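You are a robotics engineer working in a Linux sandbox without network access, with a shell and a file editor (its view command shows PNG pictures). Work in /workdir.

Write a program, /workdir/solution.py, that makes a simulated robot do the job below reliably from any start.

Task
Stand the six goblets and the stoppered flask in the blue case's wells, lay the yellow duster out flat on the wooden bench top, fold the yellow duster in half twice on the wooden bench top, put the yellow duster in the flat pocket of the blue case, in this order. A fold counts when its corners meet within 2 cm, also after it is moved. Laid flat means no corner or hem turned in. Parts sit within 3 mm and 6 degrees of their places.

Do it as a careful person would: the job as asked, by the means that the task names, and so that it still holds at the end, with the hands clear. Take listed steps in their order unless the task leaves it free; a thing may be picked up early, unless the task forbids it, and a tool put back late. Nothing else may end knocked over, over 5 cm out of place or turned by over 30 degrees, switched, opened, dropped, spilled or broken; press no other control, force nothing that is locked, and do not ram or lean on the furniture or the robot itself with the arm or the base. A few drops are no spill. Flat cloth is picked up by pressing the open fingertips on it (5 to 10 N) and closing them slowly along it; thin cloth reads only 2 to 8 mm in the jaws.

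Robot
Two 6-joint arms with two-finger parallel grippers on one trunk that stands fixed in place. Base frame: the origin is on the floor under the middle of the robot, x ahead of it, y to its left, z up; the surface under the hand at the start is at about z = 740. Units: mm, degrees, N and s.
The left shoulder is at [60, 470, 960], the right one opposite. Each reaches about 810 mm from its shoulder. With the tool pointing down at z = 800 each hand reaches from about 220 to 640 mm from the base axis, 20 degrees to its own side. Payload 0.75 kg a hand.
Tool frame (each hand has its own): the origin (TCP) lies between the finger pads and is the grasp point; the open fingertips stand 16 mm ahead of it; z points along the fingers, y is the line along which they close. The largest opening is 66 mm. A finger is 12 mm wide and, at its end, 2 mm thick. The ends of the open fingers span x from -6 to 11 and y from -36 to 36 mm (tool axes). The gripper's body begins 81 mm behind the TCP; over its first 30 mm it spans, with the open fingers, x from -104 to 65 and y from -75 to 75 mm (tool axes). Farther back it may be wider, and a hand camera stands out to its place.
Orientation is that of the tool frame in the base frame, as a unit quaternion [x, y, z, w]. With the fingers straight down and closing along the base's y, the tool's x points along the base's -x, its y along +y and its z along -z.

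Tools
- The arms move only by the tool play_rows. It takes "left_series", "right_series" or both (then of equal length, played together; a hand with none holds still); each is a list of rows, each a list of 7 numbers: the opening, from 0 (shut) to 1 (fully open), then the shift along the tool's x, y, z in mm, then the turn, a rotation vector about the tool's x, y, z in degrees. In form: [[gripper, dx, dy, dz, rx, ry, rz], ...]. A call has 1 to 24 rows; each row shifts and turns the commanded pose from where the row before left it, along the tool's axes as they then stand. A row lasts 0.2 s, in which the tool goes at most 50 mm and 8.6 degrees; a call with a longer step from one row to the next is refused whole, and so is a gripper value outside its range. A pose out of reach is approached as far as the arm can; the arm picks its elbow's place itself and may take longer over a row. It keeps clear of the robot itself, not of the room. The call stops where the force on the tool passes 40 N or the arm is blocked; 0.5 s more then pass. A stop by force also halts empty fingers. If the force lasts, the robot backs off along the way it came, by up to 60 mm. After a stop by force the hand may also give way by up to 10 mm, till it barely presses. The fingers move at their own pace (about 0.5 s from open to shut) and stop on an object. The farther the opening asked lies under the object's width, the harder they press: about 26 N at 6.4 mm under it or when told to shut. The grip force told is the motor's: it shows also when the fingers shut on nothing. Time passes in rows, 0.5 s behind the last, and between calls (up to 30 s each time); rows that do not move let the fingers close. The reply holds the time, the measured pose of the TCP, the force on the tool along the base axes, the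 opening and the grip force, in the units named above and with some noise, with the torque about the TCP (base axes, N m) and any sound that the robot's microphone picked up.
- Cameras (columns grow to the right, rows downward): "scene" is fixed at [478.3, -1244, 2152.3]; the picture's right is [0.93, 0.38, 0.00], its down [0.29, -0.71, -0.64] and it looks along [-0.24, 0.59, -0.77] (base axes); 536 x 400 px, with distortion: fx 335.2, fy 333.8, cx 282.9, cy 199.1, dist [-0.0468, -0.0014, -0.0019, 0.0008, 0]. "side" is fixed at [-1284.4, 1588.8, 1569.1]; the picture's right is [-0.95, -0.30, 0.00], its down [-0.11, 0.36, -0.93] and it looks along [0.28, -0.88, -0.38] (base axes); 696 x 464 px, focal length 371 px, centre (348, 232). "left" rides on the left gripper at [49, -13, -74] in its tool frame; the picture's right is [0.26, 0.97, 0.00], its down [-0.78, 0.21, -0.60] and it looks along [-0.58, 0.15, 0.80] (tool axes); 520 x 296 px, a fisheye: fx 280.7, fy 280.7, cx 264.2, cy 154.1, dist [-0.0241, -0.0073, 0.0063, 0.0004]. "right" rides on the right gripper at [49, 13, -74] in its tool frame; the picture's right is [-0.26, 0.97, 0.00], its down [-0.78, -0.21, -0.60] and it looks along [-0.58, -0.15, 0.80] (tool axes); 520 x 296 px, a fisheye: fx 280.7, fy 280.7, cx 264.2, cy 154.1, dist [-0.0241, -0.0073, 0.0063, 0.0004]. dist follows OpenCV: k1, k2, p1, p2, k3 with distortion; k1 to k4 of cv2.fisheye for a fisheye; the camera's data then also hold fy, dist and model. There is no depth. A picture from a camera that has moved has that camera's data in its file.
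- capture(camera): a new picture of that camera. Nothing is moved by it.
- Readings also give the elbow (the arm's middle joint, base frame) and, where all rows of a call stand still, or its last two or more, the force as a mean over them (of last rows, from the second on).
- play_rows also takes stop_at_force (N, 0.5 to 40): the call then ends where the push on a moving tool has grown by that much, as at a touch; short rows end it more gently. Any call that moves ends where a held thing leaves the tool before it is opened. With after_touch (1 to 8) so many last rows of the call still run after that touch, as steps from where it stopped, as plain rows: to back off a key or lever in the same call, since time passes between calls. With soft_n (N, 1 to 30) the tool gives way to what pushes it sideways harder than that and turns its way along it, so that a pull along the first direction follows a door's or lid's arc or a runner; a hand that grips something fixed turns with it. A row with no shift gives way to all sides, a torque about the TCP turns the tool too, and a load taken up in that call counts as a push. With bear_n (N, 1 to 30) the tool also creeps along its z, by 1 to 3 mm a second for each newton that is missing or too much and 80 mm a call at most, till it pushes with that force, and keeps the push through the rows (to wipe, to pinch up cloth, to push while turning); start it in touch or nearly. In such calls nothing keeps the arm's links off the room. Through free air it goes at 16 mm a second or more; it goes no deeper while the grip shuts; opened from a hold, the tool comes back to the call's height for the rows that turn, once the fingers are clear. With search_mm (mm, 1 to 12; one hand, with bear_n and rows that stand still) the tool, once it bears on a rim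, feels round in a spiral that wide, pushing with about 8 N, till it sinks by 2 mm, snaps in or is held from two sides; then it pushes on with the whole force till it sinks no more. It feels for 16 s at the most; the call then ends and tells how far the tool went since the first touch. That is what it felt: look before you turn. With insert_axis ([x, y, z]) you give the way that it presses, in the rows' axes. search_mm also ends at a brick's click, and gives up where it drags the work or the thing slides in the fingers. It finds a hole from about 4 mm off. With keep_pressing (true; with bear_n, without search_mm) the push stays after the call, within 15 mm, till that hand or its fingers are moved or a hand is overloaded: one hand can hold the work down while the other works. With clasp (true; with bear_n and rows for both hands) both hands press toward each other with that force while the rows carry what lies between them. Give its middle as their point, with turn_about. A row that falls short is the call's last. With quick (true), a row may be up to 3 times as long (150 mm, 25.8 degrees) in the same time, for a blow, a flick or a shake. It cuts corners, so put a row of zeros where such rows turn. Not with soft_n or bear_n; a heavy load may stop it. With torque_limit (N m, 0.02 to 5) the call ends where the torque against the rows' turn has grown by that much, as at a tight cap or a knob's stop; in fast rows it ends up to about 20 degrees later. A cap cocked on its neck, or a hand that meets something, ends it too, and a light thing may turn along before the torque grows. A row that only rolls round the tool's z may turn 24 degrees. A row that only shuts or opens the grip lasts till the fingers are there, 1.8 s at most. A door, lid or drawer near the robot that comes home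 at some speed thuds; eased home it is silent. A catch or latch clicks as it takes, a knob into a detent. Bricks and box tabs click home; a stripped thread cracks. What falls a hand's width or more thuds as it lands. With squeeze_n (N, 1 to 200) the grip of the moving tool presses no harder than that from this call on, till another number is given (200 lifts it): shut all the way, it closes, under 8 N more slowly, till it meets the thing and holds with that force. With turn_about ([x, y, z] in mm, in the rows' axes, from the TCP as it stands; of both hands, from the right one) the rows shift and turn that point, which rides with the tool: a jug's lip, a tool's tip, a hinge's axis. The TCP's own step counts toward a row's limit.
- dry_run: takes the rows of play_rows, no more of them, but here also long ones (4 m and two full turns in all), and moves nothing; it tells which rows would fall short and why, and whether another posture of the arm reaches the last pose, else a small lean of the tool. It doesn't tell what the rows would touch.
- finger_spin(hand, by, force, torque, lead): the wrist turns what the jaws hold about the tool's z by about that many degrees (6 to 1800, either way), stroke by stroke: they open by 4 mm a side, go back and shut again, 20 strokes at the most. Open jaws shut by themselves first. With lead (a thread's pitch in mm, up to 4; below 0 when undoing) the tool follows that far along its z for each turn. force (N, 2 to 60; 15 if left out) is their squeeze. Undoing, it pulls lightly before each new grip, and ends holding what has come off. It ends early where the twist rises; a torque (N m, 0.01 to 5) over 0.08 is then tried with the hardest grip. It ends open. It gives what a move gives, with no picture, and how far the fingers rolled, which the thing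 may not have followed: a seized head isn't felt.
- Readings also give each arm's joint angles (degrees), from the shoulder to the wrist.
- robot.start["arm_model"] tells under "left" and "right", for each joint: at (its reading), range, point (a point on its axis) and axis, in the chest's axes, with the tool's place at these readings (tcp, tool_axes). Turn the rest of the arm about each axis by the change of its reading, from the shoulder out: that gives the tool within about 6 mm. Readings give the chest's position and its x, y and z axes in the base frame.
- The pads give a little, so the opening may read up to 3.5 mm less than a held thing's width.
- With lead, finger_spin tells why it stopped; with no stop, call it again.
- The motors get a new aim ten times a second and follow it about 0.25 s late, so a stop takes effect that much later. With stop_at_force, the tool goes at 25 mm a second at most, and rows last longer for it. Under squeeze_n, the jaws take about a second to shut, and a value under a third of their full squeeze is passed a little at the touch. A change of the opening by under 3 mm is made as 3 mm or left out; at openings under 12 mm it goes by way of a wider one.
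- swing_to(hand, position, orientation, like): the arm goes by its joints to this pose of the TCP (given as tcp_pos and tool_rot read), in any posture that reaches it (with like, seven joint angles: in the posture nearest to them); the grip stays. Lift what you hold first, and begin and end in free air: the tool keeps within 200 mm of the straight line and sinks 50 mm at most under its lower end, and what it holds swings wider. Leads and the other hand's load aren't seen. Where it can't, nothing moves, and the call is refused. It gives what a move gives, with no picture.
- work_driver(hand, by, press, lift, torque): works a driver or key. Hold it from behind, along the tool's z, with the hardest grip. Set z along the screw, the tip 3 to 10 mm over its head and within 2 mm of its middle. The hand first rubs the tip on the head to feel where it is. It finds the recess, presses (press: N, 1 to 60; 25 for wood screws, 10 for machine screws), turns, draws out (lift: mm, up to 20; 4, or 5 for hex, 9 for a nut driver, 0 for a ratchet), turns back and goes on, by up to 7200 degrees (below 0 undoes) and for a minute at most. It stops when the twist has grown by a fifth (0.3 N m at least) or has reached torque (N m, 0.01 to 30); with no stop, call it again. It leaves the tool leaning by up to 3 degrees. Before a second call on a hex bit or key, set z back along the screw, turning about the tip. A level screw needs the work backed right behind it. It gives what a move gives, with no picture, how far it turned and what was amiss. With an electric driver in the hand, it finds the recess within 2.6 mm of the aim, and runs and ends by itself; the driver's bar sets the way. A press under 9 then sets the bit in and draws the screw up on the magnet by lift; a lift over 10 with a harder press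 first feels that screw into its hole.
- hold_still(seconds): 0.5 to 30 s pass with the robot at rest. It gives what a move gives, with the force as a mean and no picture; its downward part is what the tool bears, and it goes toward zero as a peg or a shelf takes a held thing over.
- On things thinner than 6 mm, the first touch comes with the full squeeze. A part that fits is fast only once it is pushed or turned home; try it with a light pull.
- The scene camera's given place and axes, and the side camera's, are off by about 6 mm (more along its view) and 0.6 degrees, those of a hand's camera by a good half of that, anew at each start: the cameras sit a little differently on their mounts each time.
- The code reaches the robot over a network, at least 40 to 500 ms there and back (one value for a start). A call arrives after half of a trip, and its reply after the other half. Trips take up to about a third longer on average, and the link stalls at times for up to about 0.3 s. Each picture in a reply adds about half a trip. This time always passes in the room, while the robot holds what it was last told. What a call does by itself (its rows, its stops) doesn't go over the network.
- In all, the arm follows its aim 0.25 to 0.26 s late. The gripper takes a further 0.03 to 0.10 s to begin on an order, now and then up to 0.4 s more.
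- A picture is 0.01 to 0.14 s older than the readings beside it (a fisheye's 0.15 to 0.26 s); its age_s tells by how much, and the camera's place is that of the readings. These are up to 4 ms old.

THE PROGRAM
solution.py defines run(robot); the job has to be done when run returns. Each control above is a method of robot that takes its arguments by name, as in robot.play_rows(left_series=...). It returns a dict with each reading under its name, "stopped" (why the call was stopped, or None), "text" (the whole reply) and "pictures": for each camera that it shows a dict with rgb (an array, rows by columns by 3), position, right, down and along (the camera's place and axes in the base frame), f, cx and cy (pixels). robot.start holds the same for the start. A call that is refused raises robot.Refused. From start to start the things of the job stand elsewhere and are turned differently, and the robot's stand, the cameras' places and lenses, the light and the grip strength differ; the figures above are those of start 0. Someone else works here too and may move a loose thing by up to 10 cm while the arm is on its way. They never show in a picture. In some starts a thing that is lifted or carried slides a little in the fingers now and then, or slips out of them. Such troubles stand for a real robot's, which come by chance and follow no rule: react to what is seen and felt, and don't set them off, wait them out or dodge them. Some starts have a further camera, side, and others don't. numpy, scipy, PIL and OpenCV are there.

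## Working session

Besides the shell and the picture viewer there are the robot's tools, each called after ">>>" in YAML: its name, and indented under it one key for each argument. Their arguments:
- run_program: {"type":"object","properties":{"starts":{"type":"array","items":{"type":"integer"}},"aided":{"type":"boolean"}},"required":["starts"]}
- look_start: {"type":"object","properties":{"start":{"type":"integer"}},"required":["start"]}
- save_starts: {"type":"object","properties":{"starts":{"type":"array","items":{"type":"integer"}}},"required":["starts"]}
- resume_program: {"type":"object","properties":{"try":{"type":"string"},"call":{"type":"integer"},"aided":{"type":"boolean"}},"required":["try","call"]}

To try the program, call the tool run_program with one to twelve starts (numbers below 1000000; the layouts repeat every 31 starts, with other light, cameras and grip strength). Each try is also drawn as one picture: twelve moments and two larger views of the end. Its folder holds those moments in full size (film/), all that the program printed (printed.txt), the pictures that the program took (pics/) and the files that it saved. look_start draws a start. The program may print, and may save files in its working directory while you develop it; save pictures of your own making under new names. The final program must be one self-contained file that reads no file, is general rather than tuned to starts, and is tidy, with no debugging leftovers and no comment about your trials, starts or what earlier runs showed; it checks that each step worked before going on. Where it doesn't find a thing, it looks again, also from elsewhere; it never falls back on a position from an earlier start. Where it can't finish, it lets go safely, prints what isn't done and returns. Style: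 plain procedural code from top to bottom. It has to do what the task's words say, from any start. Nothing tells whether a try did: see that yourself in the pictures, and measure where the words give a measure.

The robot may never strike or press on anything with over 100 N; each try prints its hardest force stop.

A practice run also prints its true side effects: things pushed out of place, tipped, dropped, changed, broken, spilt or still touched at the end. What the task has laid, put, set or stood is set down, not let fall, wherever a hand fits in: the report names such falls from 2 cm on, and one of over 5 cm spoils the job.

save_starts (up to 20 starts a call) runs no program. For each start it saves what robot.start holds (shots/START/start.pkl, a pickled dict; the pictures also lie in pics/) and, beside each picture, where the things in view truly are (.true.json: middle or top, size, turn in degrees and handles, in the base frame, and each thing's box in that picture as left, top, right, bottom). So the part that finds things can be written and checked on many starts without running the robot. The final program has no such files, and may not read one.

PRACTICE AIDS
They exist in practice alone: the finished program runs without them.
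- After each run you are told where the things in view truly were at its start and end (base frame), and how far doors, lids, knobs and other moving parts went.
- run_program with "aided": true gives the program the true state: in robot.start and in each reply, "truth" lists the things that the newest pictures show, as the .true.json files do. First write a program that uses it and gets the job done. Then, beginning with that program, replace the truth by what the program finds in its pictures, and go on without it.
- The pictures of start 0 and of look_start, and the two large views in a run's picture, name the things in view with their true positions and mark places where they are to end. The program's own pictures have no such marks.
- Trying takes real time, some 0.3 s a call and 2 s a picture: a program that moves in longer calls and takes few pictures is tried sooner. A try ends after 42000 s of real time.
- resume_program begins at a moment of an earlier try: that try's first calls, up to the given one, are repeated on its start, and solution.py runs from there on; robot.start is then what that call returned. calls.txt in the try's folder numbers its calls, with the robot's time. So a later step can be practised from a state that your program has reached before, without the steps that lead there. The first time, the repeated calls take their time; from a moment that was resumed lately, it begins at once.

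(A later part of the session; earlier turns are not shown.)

```bash
cd /workdir; cat src/a_core.py src/c_room.py
```

```text
from itertools import product

import cv2
import numpy as np
from scipy.ndimage import gaussian_filter1d, maximum_filter1d
from scipy.optimize import least_squares
from scipy.spatial.transform import Rotation

# Lengths are in mm and angles in degrees. Heights count from the bench top = BENCH.
BENCH, BOARD, POCKET, INSERT, RIM = 740.0, 752.0, 756.0, 778.5, 782.0
BENCH_EDGE = 232.0               # x of the bench's near edge
SIDE = {"left": 1, "right": -1}
OTHER = {"left": "right", "right": "left"}
FULL = 66.0                      # largest opening
TIP = 16.0                       # fingertips ahead of the TCP
UP = np.array([0.0, 0.0, 1.0])

ARM = {"left": {}, "right": {}}  # what is known of each arm
WORLD = {}                       # the robot, the case's pose, the things found


class GiveUp(Exception):
    """The job cannot go on."""


class Mishap(Exception):
    """A step with the duster has not worked, and it has to be spread out anew."""


# ---------------------------------------------------------------- poses

def turn(axis, angle):
    """Rotation about the x (0), y (1) or z (2) axis."""
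    c, s = np.cos(np.radians(angle)), np.sin(np.radians(angle))
    i, j = (axis + 1) % 3, (axis + 2) % 3
    R = np.eye(3)
    R[i, i], R[j, j], R[i, j], R[j, i] = c, c, -s, s
    return R


def spin(vector):
    return cv2.Rodrigues(np.radians(np.asarray(vector, float)))[0]


def spin_of(R):
    return Rotation.from_matrix(R).as_rotvec(degrees=True)


def pose(position, R=None):
    T = np.eye(4)
    T[:3, 3] = position
    if R is not None:
        T[:3, :3] = R
    return T


def inverse(T):
    return pose(-T[:3, :3].T @ T[:3, 3], T[:3, :3].T)


def carry(T, points):
    return np.asarray(points, float) @ T[:3, :3].T + T[:3, 3]


def shifted(T, shift):
    return pose(T[:3, 3] + shift, T[:3, :3])


def nudged(T, x):
    """T shifted by x[:3] and turned about its own origin by x[3:], in world axes."""
    return pose(T[:3, 3] + x[:3], spin(x[3:6]) @ T[:3, :3])


def gap(A, B):
    """The nudge that takes B to A."""
    return np.r_[A[:3, 3] - B[:3, 3], spin_of(A[:3, :3] @ B[:3, :3].T)]


def unit(v):
    v = np.asarray(v, float)
    return v / (np.linalg.norm(v, axis=-1, keepdims=True) + 1e-12)


def length(v):
    return float(np.linalg.norm(v))


def heading(v):
    return float(np.degrees(np.arctan2(v[1], v[0])))


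def toward(angle):
    return turn(2, angle)[:, 0]


def wrapped(angle):
    return (angle + 180.0) % 360.0 - 180.0


def aimed(yaw, tilt=0.0):
    """Fingers down, tilted forward by tilt; the camera looks toward yaw."""
    return turn(2, yaw) @ turn(1, 180.0 - tilt)


# ---------------------------------------------------------------- arm model

LINKS = np.array([[0, 0, 0], [60, 0, 299.85], [0, 0, 300], [0, 0, 0], [0, 0, 0], [0, 0, 199.8]])
JOINT_AXES = (2, 1, 1, 2, 1, 2)
JOINT_LOW = np.array([-170, -95, 32, -165, -98, -168])
JOINT_HIGH = np.array([170, 68, 172, 165, 121, 168])
USUAL = np.array([0, 0, 0, 0, 90, 0])                # a wrist that points the fingers down
STIFFNESS = np.array([50, 270, 250, 80, 45, 12])     # of the joints, N m per radian
# Unknown errors of an arm: base (6), joint zeros (6), sag (4), camera mount (6), and their spread.
ERROR_SPREAD = np.array([7, 7, 4, .5, .5, .5, 1.2, 1, 1, 2.5, 2.5, 2.5, .06, .15, .5, .5,
                         2, 2, 2, .35, .35, .35])


def shoulder(hand):
    return np.array([60.0, 470.0 * SIDE[hand], 960.0])


def bearing(hand, point):
    return heading(np.asarray(point)[:2] - shoulder(hand)[:2])


def chain(hand, q):
    """Tool pose, joint places and joint axes at joint angles q."""
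    p, R, places, axes = shoulder(hand), np.eye(3), [], []
    for k, link, angle in zip(JOINT_AXES, LINKS, q):
        sign = -SIDE[hand] if k == 2 else 1
        places.append(p)
        axes.append(sign * R[:, k])
        R = R @ turn(k, sign * angle)
        p = p + R @ link
    return pose(p, R), np.array(places), np.array(axes)


def joints_for(hand, T, near):
    """Joint angles for pose T, elbow up and nearest to `near`; None beyond the arm's length."""
    s = -SIDE[hand]
    w = T[:3, 3] - LINKS[5, 2] * T[:3, 2] - shoulder(hand)
    upper, fore, d = length(LINKS[1]), LINKS[2, 2], length(w)
    if not 60 < d < upper + fore:
        return None
    crank = np.degrees(np.arctan2(LINKS[1, 0], LINKS[1, 2]))
    bend = np.degrees(np.arccos((d * d - upper ** 2 - fore ** 2) / (2 * upper * fore)))
    rise = np.degrees(np.arccos((d * d + upper ** 2 - fore ** 2) / (2 * upper * d)))
    q1 = np.degrees(np.arctan2(np.hypot(w[0], w[1]), w[2])) - rise - crank
    q2 = bend + crank
    M = (turn(2, heading(w)) @ turn(1, q1 + q2)).T @ T[:3, :3]
    pitch = np.degrees(np.arccos(np.clip(M[2, 2], -1, 1)))
    a, c = heading(M[:2, 2]), heading([-M[2, 0], M[2, 1]])
    both = [np.array([s * heading(w), q1, q2, s * wrapped(a + f), p, s * wrapped(c + f)])
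            for f, p in ((0, pitch), (180, -pitch))]
    return min(both, key=lambda q: abs(q[3] - near[3]) + abs(q[4] - near[4]))


def gravity_load(hand, q):
    """Rough torque of the arm's own weight on each joint, N m."""
    T, places, axes = chain(hand, q)
    masses = (((places[1] + places[2]) / 2, 0.8, 2), ((places[2] + places[4]) / 2, 0.9, 4),
              (places[4] + 70 * T[:3, 2], 0.9, 6))
    load = np.zeros(6)
    for centre, kg, n in masses:
        arm = centre - places[:n]
        load[:n] += 0.00981 * kg * (axes[:n, 1] * arm[:, 0] - axes[:n, 0] * arm[:, 1])
    return load


def joint_errors(hand, q, errors):
    return errors[6:12] + np.r_[0, errors[12:16], 0] * gravity_load(hand, q)


def base_error(hand, errors):
    R = spin(errors[3:6])
    return pose(shoulder(hand) + errors[:3] - R @ shoulder(hand), R)


def true_tool(hand, q):
    errors = ARM[hand]["errors"]
    return base_error(hand, errors) @ chain(hand, q + joint_errors(hand, q, errors))[0]


def true_joints(hand, T, near):
    """Motor angles that truly bring the tool to T; None if it is out of the arm's range."""
    errors = ARM[hand]["errors"]
    real = joints_for(hand, inverse(base_error(hand, errors)) @ T, near)
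    if real is None:
        return None
    q = real - joint_errors(hand, real - errors[6:12], errors)
    return q if np.all((q > JOINT_LOW) & (q < JOINT_HIGH)) else None


def reachable(hand, T):
    """Whether the arm reaches T with its wrist bent the usual way."""
    q = true_joints(hand, T, USUAL)
    return q is not None and q[4] > 12 and abs(q[3]) < 125


def raised(hand, T, height):
    """T lifted by `height`, and leaning away from the shoulder as far as the reach needs."""
    axis = toward(bearing(hand, T[:3, 3]) - 90)
    for lean in range(0, 90, 2):
        higher = nudged(T, np.r_[0, 0, height, lean * axis])
        if reachable(hand, higher):
            return higher
    return T


def mount(hand):
    """The camera's pose in the tool frame."""
    return nudged(ARM[hand]["mount"], ARM[hand]["errors"][16:])


def tool(hand):
    return true_tool(hand, ARM[hand]["q"])


def camera_model(hand, q):
    """The camera's pose at q, and how it changes with each of the arm's errors."""
    errors = ARM[hand]["errors"]
    B = base_error(hand, errors)
    T, places, axes = chain(hand, q + joint_errors(hand, q, errors))
    T, places, axes = B @ T, carry(B, places), axes @ B[:3, :3].T
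    C = T @ mount(hand)
    J = np.zeros((6, 22))
    J[:3, :3] = np.eye(3)
    J[:, 3:6] = np.vstack([np.radians(np.cross(np.eye(3), C[:3, 3] - shoulder(hand))).T, np.eye(3)])
    J[:, 6:12] = np.vstack([np.radians(np.cross(axes, C[:3, 3] - places)).T, axes.T])
    J[:, 12:16] = J[:, 7:11] * gravity_load(hand, q)[1:5]
    J[:3, 16:19] = J[3:, 19:] = T[:3, :3]
    return C, J


def fit_errors(hand):
    """Fit the arm's errors to all camera poses measured so far."""
    arm = ARM[hand]
    for _ in range(3 if len(arm["sightings"]) < 8 else 1):
        H, b = arm["prior"].copy(), arm["prior"] @ (arm["prior_mean"] - arm["errors"])
        for q, seen, weight in arm["sightings"]:
            C, J = camera_model(hand, q)
            miss = gap(seen, C)
            trust = 1.0 if len(arm["sightings"]) < 6 else 1 / (1 + miss @ weight @ miss / 30)
            H += trust * J.T @ weight @ J
            b += trust * J.T @ weight @ miss
        arm["doubt"] = np.linalg.inv(H)
        arm["errors"] = arm["errors"] + arm["doubt"] @ b


# ---------------------------------------------------------------- moving

def read_pose(reply, hand):
    return pose(reply[hand + "_tcp_pos"], Rotation.from_quat(reply[hand + "_tool_rot"]).as_matrix())


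def take_readings(reply):
    for hand, arm in ARM.items():
        told = np.array(reply[hand + "_joint angles"])[[0, 1, 3, 4, 5, 6]]
        q = joints_for(hand, read_pose(reply, hand), told)
        arm["q"] = q if q is not None and np.abs(q - told).max() < 1.0 else told
        arm["width"] = reply[hand + "_grip_width"]
        arm["torque"] = np.array(reply[hand + "_torque"])  #DEV
        arm["force"] = np.array(reply.get(hand + "_mean force", reply[hand + "_contact_force"]))
    return reply


def wake_up(robot):
    WORLD.clear()
    WORLD.update({"robot": robot, "misses": [], "seated": [], "in vain": []})
    take_readings(robot.start)
    for hand, arm in ARM.items():
        s = SIDE[hand]
        arm.update(errors=np.zeros(22), prior_mean=np.zeros(22), prior=np.diag(ERROR_SPREAD ** -2.0),
                   doubt=np.diag(ERROR_SPREAD ** 2), sightings=[], grip=FULL, anchored=False,
                   command=read_pose(robot.start, hand),
                   lag=np.array([[0.15, -0.02, -0.15, 0.15, 0.15, 0.15],
                                 [-0.15, -0.22, -1.0, -0.15, -0.15, -0.15]]))
        arm["mount"] = inverse(arm["command"]) @ told_camera(robot.start["pictures"][hand])


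def lag_scale(hand, q):
    """The shoulder's friction grows with its load."""
    return np.array([1, max(gravity_load(hand, q)[1], 2.0), 1, 1, 1, 1])


def rows_between(A, B, grip):
    step = inverse(A) @ B
    rotation = spin_of(step[:3, :3])
    n = int(max(1, np.ceil(length(step[:3, 3]) / 49), np.ceil(length(rotation) / 8.5)))
    part = spin(rotation / n)
    shifts = [np.linalg.matrix_power(part.T, k) @ step[:3, 3] / n for k in range(n)]
    return [[grip / FULL, *map(float, s), *map(float, rotation / n)] for s in shifts]


def still_rows(hand, n):
    return [[ARM[hand]["grip"] / FULL, 0, 0, 0, 0, 0, 0] for _ in range(n)]


def line(A, B, speed=30.0, n=None):
    """Poses from A (left out) to B, at most `speed` mm apart."""
    d = gap(B, A)
    n = n or int(max(1, np.ceil(length(d[:3]) / speed), np.ceil(length(d[3:]) / min(7.0, speed / 3))))
    return [nudged(A, d * k / n) for k in range(1, n + 1)]


def joint_path(hand, poses, q=None):
    """Motor angles along a path of true poses; None if the arm cannot follow it."""
    q, path = ARM[hand]["q"] if q is None else q, []
    for T in poses:
        new = true_joints(hand, T, q)
        if new is None or np.abs(new - q).max() > 60:
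            return None
        q = new
        path.append(q)
    return path


def commands_for(hand, path):
    """Commanded poses that lead the joints along a path, each ahead by its friction."""
    arm = ARM[hand]
    at = arm["q"].copy()
    aim = joints_for(hand, arm["command"], at)
    aim = at.copy() if aim is None else aim
    commands, travel = [], np.zeros(6)
    for q in path:
        step = q - at
        moves = np.abs(step) > 0.06
        lag = np.where(step > 0, arm["lag"][0], arm["lag"][1]) * lag_scale(hand, q)
        aim = np.where(moves, q + lag, aim)
        travel = np.where(moves, np.where(step * travel > 0, travel, 0) + step, travel)
        at = np.where(moves, q, at)
        commands.append(chain(hand, aim)[0])
    return commands, aim, travel


def play(series, **options):
    """Play rows for one or both hands. Returns the reason if they were cut short."""
    count = len(next(iter(series.values())))
    for first in range(0, count, 24):
        parts = {hand + "_series": rows[first:first + 24] for hand, rows in series.items()}
        reply = take_readings(WORLD["robot"].play_rows(**parts, **options))
        why = reply["stopped"] or ("out of reach" if "out of reach" in reply["text"] else None)
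        if why or "bear_n" in options:
            for hand in series:
                ARM[hand].update(command=chain(hand, ARM[hand]["q"])[0], anchored=False)
        if why:
            dev_print("stopped:", why)  #DEV
            return why
    return None


def follow(paths, rest=0, grips=None, **options):
    """Lead one or both hands along paths of motor angles of equal length."""
    plans = {hand: commands_for(hand, path) for hand, path in paths.items()}
    series = {hand: [] for hand in paths}
    for k in range(len(next(iter(paths.values())))):
        for hand in paths if grips is not None else ():
            ARM[hand]["grip"] = float(grips[k])
        steps = {hand: rows_between(ARM[hand]["command"], plans[hand][0][k], ARM[hand]["grip"])
                 for hand in paths}
        most = max(len(rows) for rows in steps.values())
        for hand, rows in steps.items():
            series[hand] += rows + still_rows(hand, most - len(rows))
            ARM[hand]["command"] = plans[hand][0][k]
    why = play({hand: rows + still_rows(hand, rest) for hand, rows in series.items()}, **options)
    for hand, (_, aim, travel) in plans.items():
        arm = ARM[hand]
        if arm["anchored"] and not options:
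            seen = (aim - arm["q"]) / lag_scale(hand, arm["q"])
            for k, moved in enumerate((travel > 1.5, travel < -1.5)):
                arm["lag"][k] += 0.2 * moved * np.clip(seen - arm["lag"][k], -0.3, 0.3)
    return why


def trace(hand, poses, **options):
    path = joint_path(hand, poses)
    if path is None:
        raise GiveUp("a move of the %s hand is out of its reach" % hand)
    return follow({hand: path}, **options)


def move(hand, T, speed=30.0, grip=None, **options):
    """Move the tool in a straight line to the true pose T."""
    if grip is not None:
        ARM[hand]["grip"] = float(grip)
    return trace(hand, line(tool(hand), T, speed), **options)


def anchor(hand):
    """In free air: make the commanded pose known again after a call that changed it."""
    arm = ARM[hand]
    if arm["anchored"]:
        return
    T = chain(hand, arm["q"] + arm["lag"].mean(0) * lag_scale(hand, arm["q"]))[0]
    q = arm["q"]
    try:
        take_readings(WORLD["robot"].swing_to(
            hand=hand, position=T[:3, 3].tolist(), orientation=Rotation.from_matrix(T[:3, :3]).as_quat().tolist(),
            like=[float(a) for a in (q[0], q[1], 0, q[2], q[3], q[4], q[5])]))
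    except WORLD["robot"].Refused as refusal:
        dev_print("anchor refused", refusal)  #DEV
        return
    arm.update(command=T, anchored=True)


def joint_line(hand, goal, q=None):
    q = ARM[hand]["q"] if q is None else q
    n = int(max(1, np.ceil(np.max(np.abs(goal - q) / [4, 4, 5, 7, 7, 7]))))
    return [q + (goal - q) * k / n for k in range(1, n + 1)]


def go(hand, T, grip=None, **options):
    """Move through free air to T: straight if the arm can, else by its joints."""
    anchor(hand)
    if grip is not None:
        ARM[hand]["grip"] = float(grip)
    goal = true_joints(hand, T, USUAL)
    if goal is None:
        raise GiveUp("a pose of the %s hand is out of its reach" % hand)
    path = joint_path(hand, line(tool(hand), T, 38.0))
    if path is None or np.abs(path[-1] - goal).max() > 1:
        path = joint_line(hand, goal)
    return follow({hand: path}, **options)


def set_grip(hand, width, **options):
    ARM[hand]["grip"] = float(width)
    return play({hand: still_rows(hand, 2)}, **options)


# ---------------------------------------------------------------- keeping clear

FINGERTIP = np.array([4.0, 0.0, TIP])
PLATE = (-250, -610, 770), (178, 610, 845)       # what the arms stand on, with the room that they keep from it


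def box_shell(low, high, step=9.0):
    axes = [np.linspace(a, b, int(np.ceil((b - a) / step)) + 1) for a, b in zip(low, high)]
    grid = np.stack(np.meshgrid(*axes, indexing="ij"), -1).reshape(-1, 3)
    return grid[np.any((grid == low) | (grid == high), axis=1)]


def gripper_body(hand):
    """Points on the rail, the camera, the bracket opposite it and the wrist, in the tool frame."""
    camera_y = -13 * SIDE[hand]
    return np.vstack([box_shell((-36, -76, -100), (26, 76, -76), 12),
                      box_shell((20, camera_y - 13, -98), (65, camera_y + 13, -73)),
                      box_shell((-110, -24, -140), (-36, 24, -92), 13),
                      box_shell((-38, -22, -225), (20, 22, -100), 22)])


BODY = {hand: gripper_body(hand) for hand in SIDE}


def finger_points(width):
    """Points on both fingers at an opening, in the tool frame."""
    points = []
    for back in (0, 4, 8, 13, 19, 26, 34, 43, 53, 64, 76, 90):
        for x in np.linspace(max(-0.44 * back, -31), min(8 + 0.25 * back, 27), 3 if back < 15 else 5):
            for y in (0.06 * back, min(2 + 0.38 * back, 27)):
                points += [(x, s * (width / 2 + y), TIP - back) for s in (-1, 1)]
    return np.array(points)


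def box_distance(points, low, high):
    out = np.maximum(np.subtract(low, points), np.subtract(points, high))
    return np.linalg.norm(np.maximum(out, 0), axis=-1) + np.minimum(out.max(-1), 0)


def rod_distance(points, a, b, radius):
    """Distance from a cylinder with the axis from a to b."""
    axis, offset = unit(np.subtract(b, a)), points - np.asarray(a)
    along = offset @ axis
    out = np.stack([np.linalg.norm(offset - along[:, None] * axis, axis=1) - radius,
                    np.maximum(-along, along - length(np.subtract(b, a)))], 1)
    return np.linalg.norm(np.maximum(out, 0), axis=1) + np.minimum(out.max(1), 0)


def case_distance(points):
    """Distance from the case's walls and insert, from the board and from the room behind it where the leaflet leans."""
    p, b = (carry(inverse(WORLD[frame]), points) for frame in ("case", "board"))
    boxes = [((-155, -100, 700), (155, 100, POCKET)), ((30, -100, 700), (155, 100, INSERT)),
             ((-155, -100, 700), (-151, 100, RIM)), ((151, -100, 700), (155, 100, RIM)),
             ((-155, -100, 700), (155, -96, RIM)), ((-155, 96, 700), (155, 100, RIM))]
    board = box_distance(b, (-165, -293, 700), (165, 107, BOARD))
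    leaflet = np.maximum(200 + 0.45 * (b[:, 2] - BENCH) - b[:, 0], np.abs(b[:, 1] + 93) - 225)
    return np.min([box_distance(p, low, high) for low, high in boxes] + [board, leaflet], axis=0)


def clearance(hand, T, width, rods=None):
    """How far the gripper at T stays from the case and from the things (rods) that stand about."""
    body = carry(T, BODY[hand])
    points = np.vstack([carry(T, finger_points(width)), body])
    low = points[points[:, 2] < 960]
    room = body[:, 2].min() - BENCH
    if len(low):
        room = min([room, case_distance(low).min(), box_distance(low, *PLATE).min()]
                   + [rod_distance(low, *rod).min() for rod in (WORLD.get("rods", []) if rods is None else rods)])
    return float(room)
```

```bash
cd /workdir; cat src/d_cloth_see.py src/e_cloth.py
```

```text
# ---------------------------------------------------------------- seeing the duster

MAP_ORIGIN = np.array([130.0, -260.0])
MAP_SHAPE = (690, 1060)


def yellowness(view):
    """Over 1 where a pixel shows the duster, about 0 on the bench."""
    r, g, b = np.moveaxis(cv2.GaussianBlur(view["image"], (0, 0), 0.7) + 6, -1, 0)
    hue = np.log(g / b) - 0.9 * np.log(r / g)
    wood = (np.abs(hue - 0.08) < 0.17) & (r > 1.1 * g) & (g > 1.1 * b) & (g > 60) & (r < 255)
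    base, redness = (np.median(hue[wood]), np.median((r / g)[wood])) if wood.sum() > 500 else (0.06, 1.22)
    unclipped = np.where(r > 255, np.maximum(r, np.minimum(g, 240) * redness), r)
    score = (np.log(g / b) - 0.9 * np.log(unclipped / g) - base) / 0.2
    score = np.maximum(score, np.where(b < 0.96 * g, (g - 238) / 15, 0))
    return np.where((r > 0.95 * g) & (g > 35), np.minimum(score, 2), 0).astype(np.float32)


def map_points(cells):
    return np.asarray(cells, float) + MAP_ORIGIN


def bench_map(view, z=BENCH + 1, slant=1.5):
    """The picture's yellowness on a 1 mm map of the level z; nan where it does not show."""
    x, y = MAP_ORIGIN
    grid = level_grid(x, x + MAP_SHAPE[0], y, y + MAP_SHAPE[1], z, 1.0)
    pixels = project(view, grid)
    score = np.where(ARM[view["hand"]]["fingers"], np.nan, yellowness(view)).astype(np.float32)
    flat = sample(score, pixels, np.nan)
    eye = view["T"][:3, 3]
    flat[np.hypot(grid[..., 0] - eye[0], grid[..., 1] - eye[1]) > slant * (eye[2] - z)] = np.nan
    return flat


def largest_patch(mask):
    """The largest joined part of a mask, with its holes filled."""
    mask = cv2.morphologyEx(mask.astype(np.uint8), cv2.MORPH_OPEN, disk(1))
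    contours, _ = cv2.findContours(mask, cv2.RETR_EXTERNAL, cv2.CHAIN_APPROX_NONE)
    patch = np.zeros(mask.shape, np.uint8)
    if contours:
        cv2.drawContours(patch, [max(contours, key=cv2.contourArea)], -1, 1, -1)
    return patch > 0


def outline_of(patch):
    """Points 1 mm apart round a patch of the map, anticlockwise."""
    contour = max(cv2.findContours(patch.astype(np.uint8), cv2.RETR_EXTERNAL, cv2.CHAIN_APPROX_NONE)[0], key=len)
    points = gaussian_filter1d(map_points(contour[:, 0, ::-1]), 1.0, axis=0, mode="wrap")
    if np.sum(points[:, 0] * np.roll(points[:, 1], -1) - points[:, 1] * np.roll(points[:, 0], -1)) < 0:
        points = points[::-1]
    points = np.vstack([points, points[:1]])
    run = np.r_[0, np.cumsum(np.linalg.norm(np.diff(points, axis=0), axis=1))]
    return np.stack([np.interp(np.arange(0, run[-1], 1.0), run, column) for column in points.T], 1)


def cross2(a, b):
    return a[..., 0] * b[..., 1] - a[..., 1] * b[..., 0]


def fit_line(points):
    """A point on the line through points, its direction from first to last, and their scatter round it."""
    middle = points.mean(0)
    along = np.linalg.svd(points - middle, full_matrices=False)[2][0]
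    along = along * np.sign(along @ (points[-1] - points[0]) + 1e-9)
    return middle, along, float(np.std(cross2(along, points - middle)))


def straight_run(points):
    """How far points go on nearly straight from their first."""
    for n in range(20, len(points), 5):
        middle, along, _ = fit_line(points[:n])
        if np.abs(cross2(along, points[:n] - middle)).max() > 1.6 + 0.015 * n:
            return n - 5
    return len(points)


def find_corners(outline, doubtful):
    """The outline's pointed places, each with its angle, how blunt it is and how far its sides run straight."""
    count, corners = len(outline), []
    before, after = outline - np.roll(outline, 9, 0), np.roll(outline, -9, 0) - outline
    bend = np.degrees(np.arctan2(cross2(before, after), (before * after).sum(1)))
    for i in np.flatnonzero((bend > 38) & (bend == maximum_filter1d(bend, 17, mode="wrap"))):
        sides = [(i + s * np.arange(4, min(300, count // 2))) % count for s in (1, -1)]
        sides = [side[:np.argmax(np.r_[doubtful[side], True])] for side in sides]
        if doubtful[i] or min(map(len, sides)) < 22:
            continue
        (p, a, rough_a), (q, b, rough_b) = (fit_line(outline[side[:22]]) for side in sides)
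        angle = np.degrees(np.arctan2(cross2(a, b), a @ b)) % 360
        if not 25 < angle < 150:
            continue
        at = p + a * cross2(q - p, b) / cross2(a, b)
        corners.append(dict(at=at, tip=outline[i], sides=(a, b), inward=unit(a + b), angle=angle,
                            blunt=np.linalg.norm(outline - at, axis=1).min(), rough=max(rough_a, rough_b),
                            runs=[straight_run(outline[side]) + 4 for side in sides]))
    return corners


def shape_from(flat):
    """The duster as a map shows it, or None."""
    patch = largest_patch(np.nan_to_num(flat) > 1)
    if patch.sum() < 1500:
        return None
    outline = outline_of(patch)
    cells = np.rint(outline - MAP_ORIGIN).astype(int)
    doubtful = grown(np.isnan(flat) & ~patch, 3)[cells[:, 0], cells[:, 1]]
    return dict(patch=patch, outline=outline, doubtful=doubtful, area=float(patch.sum()),
                middle=map_points(np.argwhere(patch).mean(0)), corners=find_corners(outline, doubtful))


def frame_of(shape):
    """The four-sided figure that fits the duster's outline: its corners, anticlockwise from the near right."""
    points = shape["outline"][~shape["doubtful"] & (shape["outline"][:, 0] > BENCH_EDGE + 6)]
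    corners = cv2.boxPoints(cv2.minAreaRect(shape["outline"].astype(np.float32))).astype(float)
    corners = corners[np.argsort([(heading(c - corners.mean(0)) + 180) % 360 for c in corners])]
    for reach in (22, 10, 5):
        lines = []
        for a, b in zip(corners, np.roll(corners, -1, 0)):
            along = (points - a) @ (b - a) / length(b - a) ** 2
            near = points[(along > 0.1) & (along < 0.9) & (np.abs(cross2(unit(b - a), points - a)) < reach)]
            lines.append(fit_line(near)[:2] if len(near) > 0.3 * length(b - a) else (a, unit(b - a)))
        corners = np.array([p + u * cross2(q - p, v) / cross2(u, v) for (p, u), (q, v) in zip(lines[-1:] + lines, lines)])
    return corners


def box_round(spot, size):
    """Points along the sides of a square."""
    steps = np.linspace(-size / 2, size / 2, 7)
    return np.array([(x, y) for x in steps for y in steps if size / 2 in (abs(x), abs(y))]) + np.asarray(spot)[:2]


def overhead(points, twist):
    """The pose from which the left camera shows most of these places of the bench, as much from above as it can."""
    arm, points = ARM["left"], np.c_[points, np.full(len(points), BENCH)]
    free = cv2.distanceTransform(np.pad(~arm["fingers"], 1).astype(np.uint8), cv2.DIST_L2, 3)[1:-1, 1:-1]
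    middle, plans = (points.min(0) + points.max(0)) / 2, []
    for distance, slant, lean, swing in product(range(280, 581, 60), (24, 34, 44), (0, 10, 20, 30), range(-twist, twist + 1, 45)):
        R = aimed(bearing("left", middle), lean) @ turn(2, swing) @ turn(1, slant)
        sight = R @ turn(2, -15) @ turn(1, -slant) @ UP
        T = pose(middle - distance * sight - R @ arm["mount"][:3, 3], R)
        shown = np.minimum(sample(free, project(arm["lens"], points, T @ arm["mount"])), 8).mean() / 8
        plans.append((distance / 60 + lean / 6 + abs(swing) / 90 - 100 * shown, T))
    for _, T in sorted(plans, key=lambda plan: plan[0]):
        if reachable("left", T) and length((T[:3, 3] - shoulder("left"))[:2]) > 215 and clearance("left", T, FULL) > 30:
            return T
    raise GiveUp("the left camera cannot be brought over the duster")


def glance(points, twist=135):
    """A map from one picture of these places."""
    go("left", overhead(points, twist), grip=FULL, rest=2)
    return bench_map(snap("left"))


def survey(points):
    """Map the duster, which is expected within these places; look again wherever its outline is hidden."""
    flat, shape = np.full(MAP_SHAPE, np.nan, np.float32), None
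    for _ in range(4):
        flat = np.where(np.isnan(flat), glance(points), flat)
        shape = shape_from(flat)
        if shape is None or shape["doubtful"].sum() < 6:
            break
        hidden = shape["outline"][shape["doubtful"]]
        points = box_round(hidden[np.argsort(np.linalg.norm(hidden - hidden[0], axis=1))[len(hidden) // 3]], 220)
    dev_shape(shape, flat)  #DEV
    return shape


def lowest_corner(middle):
    """Where the hanging duster ends below, by its outlines in three pictures of the right camera; None if unseen."""
    axes = [np.arange(-111.0, 112, 3) + middle[0], np.arange(-111.0, 112, 3) + middle[1], np.arange(-150.0, 150, 3) + middle[2]]
    points = np.stack(np.meshgrid(*axes, indexing="ij"), -1).reshape(-1, 3)
    seen = np.zeros(len(points))
    for swing in (38, 0, -38):
        poses = [viewing_pose("right", middle, bearing("right", middle) + swing, tilt, 280) for tilt in range(54, 20, -3)]
        go("right", next(T for T in poses if reachable("right", T)), grip=FULL, rest=3)
        view = snap("right")
        cloth = largest_patch(yellowness(view) > 1) * 2.0 - 1
        votes = sample(np.where(ARM["right"]["fingers"], 0, cloth).astype(np.float32), project(view, points))
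        points, seen = points[votes > -0.6], (seen + (votes > 0))[votes > -0.6]
    points = points[seen >= 2]
    if len(points) < 300:
        return None
    bottom = np.sort(points[:, 2])[5]
    tip = points[points[:, 2] < bottom + 4].mean(0)
    stem = points[(np.abs(points[:, 2] - bottom - 20) < 5) & (np.linalg.norm(points - tip, axis=1) < 45)]
    dev_print("lowest", tip.round(), bottom, "stem", stem.mean(0).round(), len(stem)); dev_report("truth")  #DEV
    return np.r_[(tip[:2] + 2 * stem[:, :2].mean(0)) / 3, bottom] if len(stem) else None


# ---------------------------------------------------------------- handling the duster

DUSTER = 278.0                   # length of its sides
PINCH_OPENING = 36.0


def tip_of(hand):
    return carry(tool(hand), FINGERTIP)


def yaw_of(hand):
    return heading(tool(hand)[:2, 1]) - 90


def nearest_yaw(hand, spot, pleat):
    """Of the two yaws that make a pleat along `pleat`, the one that twists the wrist less."""
    ahead = bearing(hand, spot)
    return ahead + wrapped(2 * (pleat - ahead)) / 2


def tips_at(hand, spot, height, yaw, tilt=0.0):
    """The pose with the fingertips `height` over a spot of the bench, tilted as far as the reach needs."""
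    tip = np.array([spot[0], spot[1], BENCH + height])
    for t in np.arange(tilt, 91, 2.0):
        R = aimed(yaw, t)
        T = pose(tip - R @ FINGERTIP, R)
        if reachable(hand, T) and reachable(hand, shifted(T, 8 * toward(bearing(hand, tip)))):
            return T
    return None


def leaning(hand, spot, height, yaw, least=0.0):
    """As tips_at, but leaning away from the shoulder whatever the yaw."""
    tip = np.array([spot[0], spot[1], BENCH + height])
    ahead = bearing(hand, tip)
    for lean in np.arange(least, 91, 2.0):
        R = aimed(ahead, lean) @ turn(2, ahead - yaw)
        T = pose(tip - R @ FINGERTIP, R)
        if reachable(hand, T) and reachable(hand, shifted(T, 8 * toward(ahead))):
            return T
    return None


def board_side():
    """How far to the left the board reaches."""
    return float(carry(WORLD["board"], [[-165, 107, 0], [165, 107, 0]])[:, 1].max())


def holds_cloth(hand):
    return ARM[hand]["grip"] == 0 and ARM[hand]["width"] > 0.7


def lead(tracks, speed=20.0, **options):
    """Lead the hands through their lists of poses in one smooth move, and check that they keep their hold."""
    paths, poses = {hand: [] for hand in tracks}, {hand: tool(hand) for hand in tracks}
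    holders = [hand for hand in ARM if holds_cloth(hand)]
    for goals in zip(*tracks.values()):
        goals = dict(zip(tracks, goals))
        if any(T is None or true_joints(hand, T, USUAL) is None for hand, T in goals.items()):
            raise Mishap("the duster is out of reach")
        n = max(len(line(poses[hand], T, speed)) for hand, T in goals.items())
        for hand, T in goals.items():
            q = paths[hand][-1] if paths[hand] else ARM[hand]["q"]
            paths[hand] += (joint_path(hand, line(poses[hand], T, n=n), q)
                            or list(np.linspace(q, true_joints(hand, T, q), n + 1)[1:]))
        poses = goals
    why = follow(paths, **options)
    if holders and (why or not all(map(holds_cloth, holders))):
        raise Mishap(why or "the duster slipped out")


def pinch_pose(hand, spot, yaw, floor=BENCH):
    """The pose for a pinch, if the arm reaches it and keeps clear there."""
    T = tips_at(hand, spot, floor - BENCH + 4, yaw)
    if T is None or T[2, 2] > -0.7 or clearance(hand, shifted(T, (-4 if floor == BENCH else 4) * UP), PINCH_OPENING) < 7:
        return None
    return T


def pinch(hand, T, opening=PINCH_OPENING, force=6):
    """Press the fingertips on the cloth, close them along it and lift a little."""
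    if length(tool(hand)[:2, 3] - T[:2, 3]) > 60:
        go(hand, raised(hand, T, np.clip(tool(hand)[2, 3] - T[2, 3], 60, 170)), grip=opening)
    go(hand, raised(hand, T, 40), grip=opening)
    move(hand, T, speed=14)
    press = dict(bear_n=force, insert_axis=(T[:3, :3].T @ -UP).tolist())
    play({hand: still_rows(hand, 6)}, **press)
    dev_print("pinch", hand, carry(T, FINGERTIP).round(), "yaw", round(yaw_of(hand)), "tilt", round(np.degrees(np.arccos(-T[2, 2]))), "down", gap(tool(hand), T).round(1), ARM[hand]["force"])  #DEV
    for _ in range(3):
        widths = np.r_[np.arange(ARM[hand]["width"] - 4, 0, -4), 0, 0, 0]
        if not play({hand: [[w / FULL, 0.05 * (-1) ** k, 0, 0, 0, 0, 0] for k, w in enumerate(widths)]}, **press):
            break
    ARM[hand]["grip"] = 0.0
    dev_print(" shut", gap(tool(hand), T).round(1), "width", ARM[hand]["width"])  #DEV
    move(hand, raised(hand, T, 14), speed=12)
    anchor(hand)
    if not holds_cloth(hand):
        raise Mishap("a pinch missed")


def let_go(hands, rise=70.0):
    for hand in hands:
        ARM[hand]["grip"] = 24.0
    play({hand: still_rows(hand, 2) for hand in hands})
    lead({hand: [raised(hand, tool(hand), rise)] for hand in hands}, speed=18)


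def drag(spot, shift, swivel=0.0, opening=56.0, across=False, floor=BENCH):
    """Press the left fingertips on the cloth and draw it along the bench, turning it by `swivel`."""
    yaw = nearest_yaw("left", spot, (90 if across else heading(shift)) - swivel / 2)
    T, end = pinch_pose("left", spot, yaw, floor), pinch_pose("left", spot + shift, yaw + swivel, floor)
    if T is None or end is None:
        return False
    go("left", raised("left", T, 45), grip=opening)
    move("left", T, speed=14)
    press = dict(bear_n=3, insert_axis=(T[:3, :3].T @ -UP).tolist())
    trace("left", [T] * 5 + line(T, end, n=int(min(max(length(shift) / 10, abs(swivel) / 4) + 1, 17))), rest=1, **press)
    dev_print("drag", np.round(spot), np.round(shift), round(swivel), "miss", gap(tool("left"), end).round(1), ARM["left"]["force"])  #DEV
    miss = gap(end, tool("left")) * (1, 1, 0, 0, 0, 1)
    if length(miss[:2]) > 5:
        trace("left", line(tool("left"), nudged(tool("left"), 0.7 * miss), n=3), rest=1, **press)
        dev_print(" then", gap(tool("left"), end).round(1), ARM["left"]["force"])  #DEV
    move("left", raised("left", tool("left"), 45), speed=16)
    anchor("left")
    return True


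def slide(frame, shift, swivel):
    """Shift and turn the flat duster, pulling it where it follows by itself."""
    middle, way = frame.mean(0), unit(shift)
    aside = np.clip(107 ** 2 * np.radians(swivel) / max(length(shift), 1), -85, 85) * np.array([way[1], -way[0]])
    for ahead, share in product((135, 110, 85, 65, 45, 25, 0), (1, 0.6, 0.2)):
        arm = ahead * way + share * aside
        moved = shift + turn(2, swivel)[:2, :2] @ arm - arm
        inside = cv2.pointPolygonTest(frame.astype(np.float32), tuple(middle + arm), True)
        if inside > 36 and min(0, moved[0]) + (middle + arm)[0] > BENCH_EDGE + 25 and drag(middle + arm, moved, swivel):
            return


def stretch():
    """Draw the left hand outward till the cloth between the hands is taut; returns the span."""
    for _ in range(3):
        before = tip_of("left")
        outward = unit((before - tip_of("right")) * [1, 1, 0])
        play({"left": still_rows("left", 16)}, bear_n=2, insert_axis=(tool("left")[:3, :3].T @ outward).tolist())
        dev_print("stretch", (tip_of("left") - before).round(1), "span", round(length(tip_of("left") - tip_of("right"))), [(ARM[h]["width"], ARM[h]["force"]) for h in ARM])  #DEV
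        if length(tip_of("left") - before) < 25:
            break
    span = length(tip_of("left") - tip_of("right"))
    lead({"left": [shifted(tool("left"), -12 * outward)]})
    anchor("left")
    return span


def clamp(hand):
    ARM[hand]["grip"] = 0.0
    play({hand: [[width / FULL, 0, 0, 0, 0, 0, 0] for width in (54, 42, 30, 18, 6, 0, 0)]})
    return holds_cloth(hand)


def swing_joints(hand, goal):
    """Go by the joints to these motor angles, also through the straight wrist."""
    for _ in range(4):
        anchor(hand)
        if not follow({hand: joint_line(hand, goal)}, rest=1):
            return


def free_middle():
    """The middle of the free part of the bench."""
    return np.array([420.0, board_side() + 225])


def withdraw(hand):
    """Open a hand wherever it is, and take it up and aside."""
    set_grip(hand, 40 if tip_of(hand)[2] < RIM + 30 else FULL)
    if tip_of(hand)[2] < 950:
        lead({hand: [raised(hand, tool(hand), 960 - tip_of(hand)[2])]}, speed=25)
    if ARM[hand]["q"][4] < 12:
        swing_joints(hand, true_joints(hand, pose([300, 430 * SIDE[hand], 1010], aimed(0)), USUAL))
    park(hand)


def put_duster_down():
    """Whichever hand holds the duster lowers it onto the bench; both hands go clear."""
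    holder = next((hand for hand in ARM if holds_cloth(hand)), "left")
    withdraw(OTHER[holder])
    aloft = holds_cloth(holder) and (tip_of(holder)[2] > BENCH + 45 or tip_of(holder)[1] < board_side())
    if aloft and holder == "left":
        spot, yaw = free_middle(), np.clip(yaw_of("left"), -90, 45)
        stations = [(tip_of("left")[:2], 400), (spot - (40, 0), 400), (spot - (40, 0), 250), (spot + (90, 30), 40)]
        lead({"left": [leaning("left", place, height, yaw) for place, height in stations]}, speed=25)
    elif aloft:
        y = board_side() + 80
        swing_joints("right", true_joints("right", held_at("right", (300, y), 380, 75), USUAL))
        lead({"right": [held_at("right", (x, y), height, 75) for x, height in ((300, 250), (370, 130), (340, 50))]}, speed=25)
    withdraw(holder)
```

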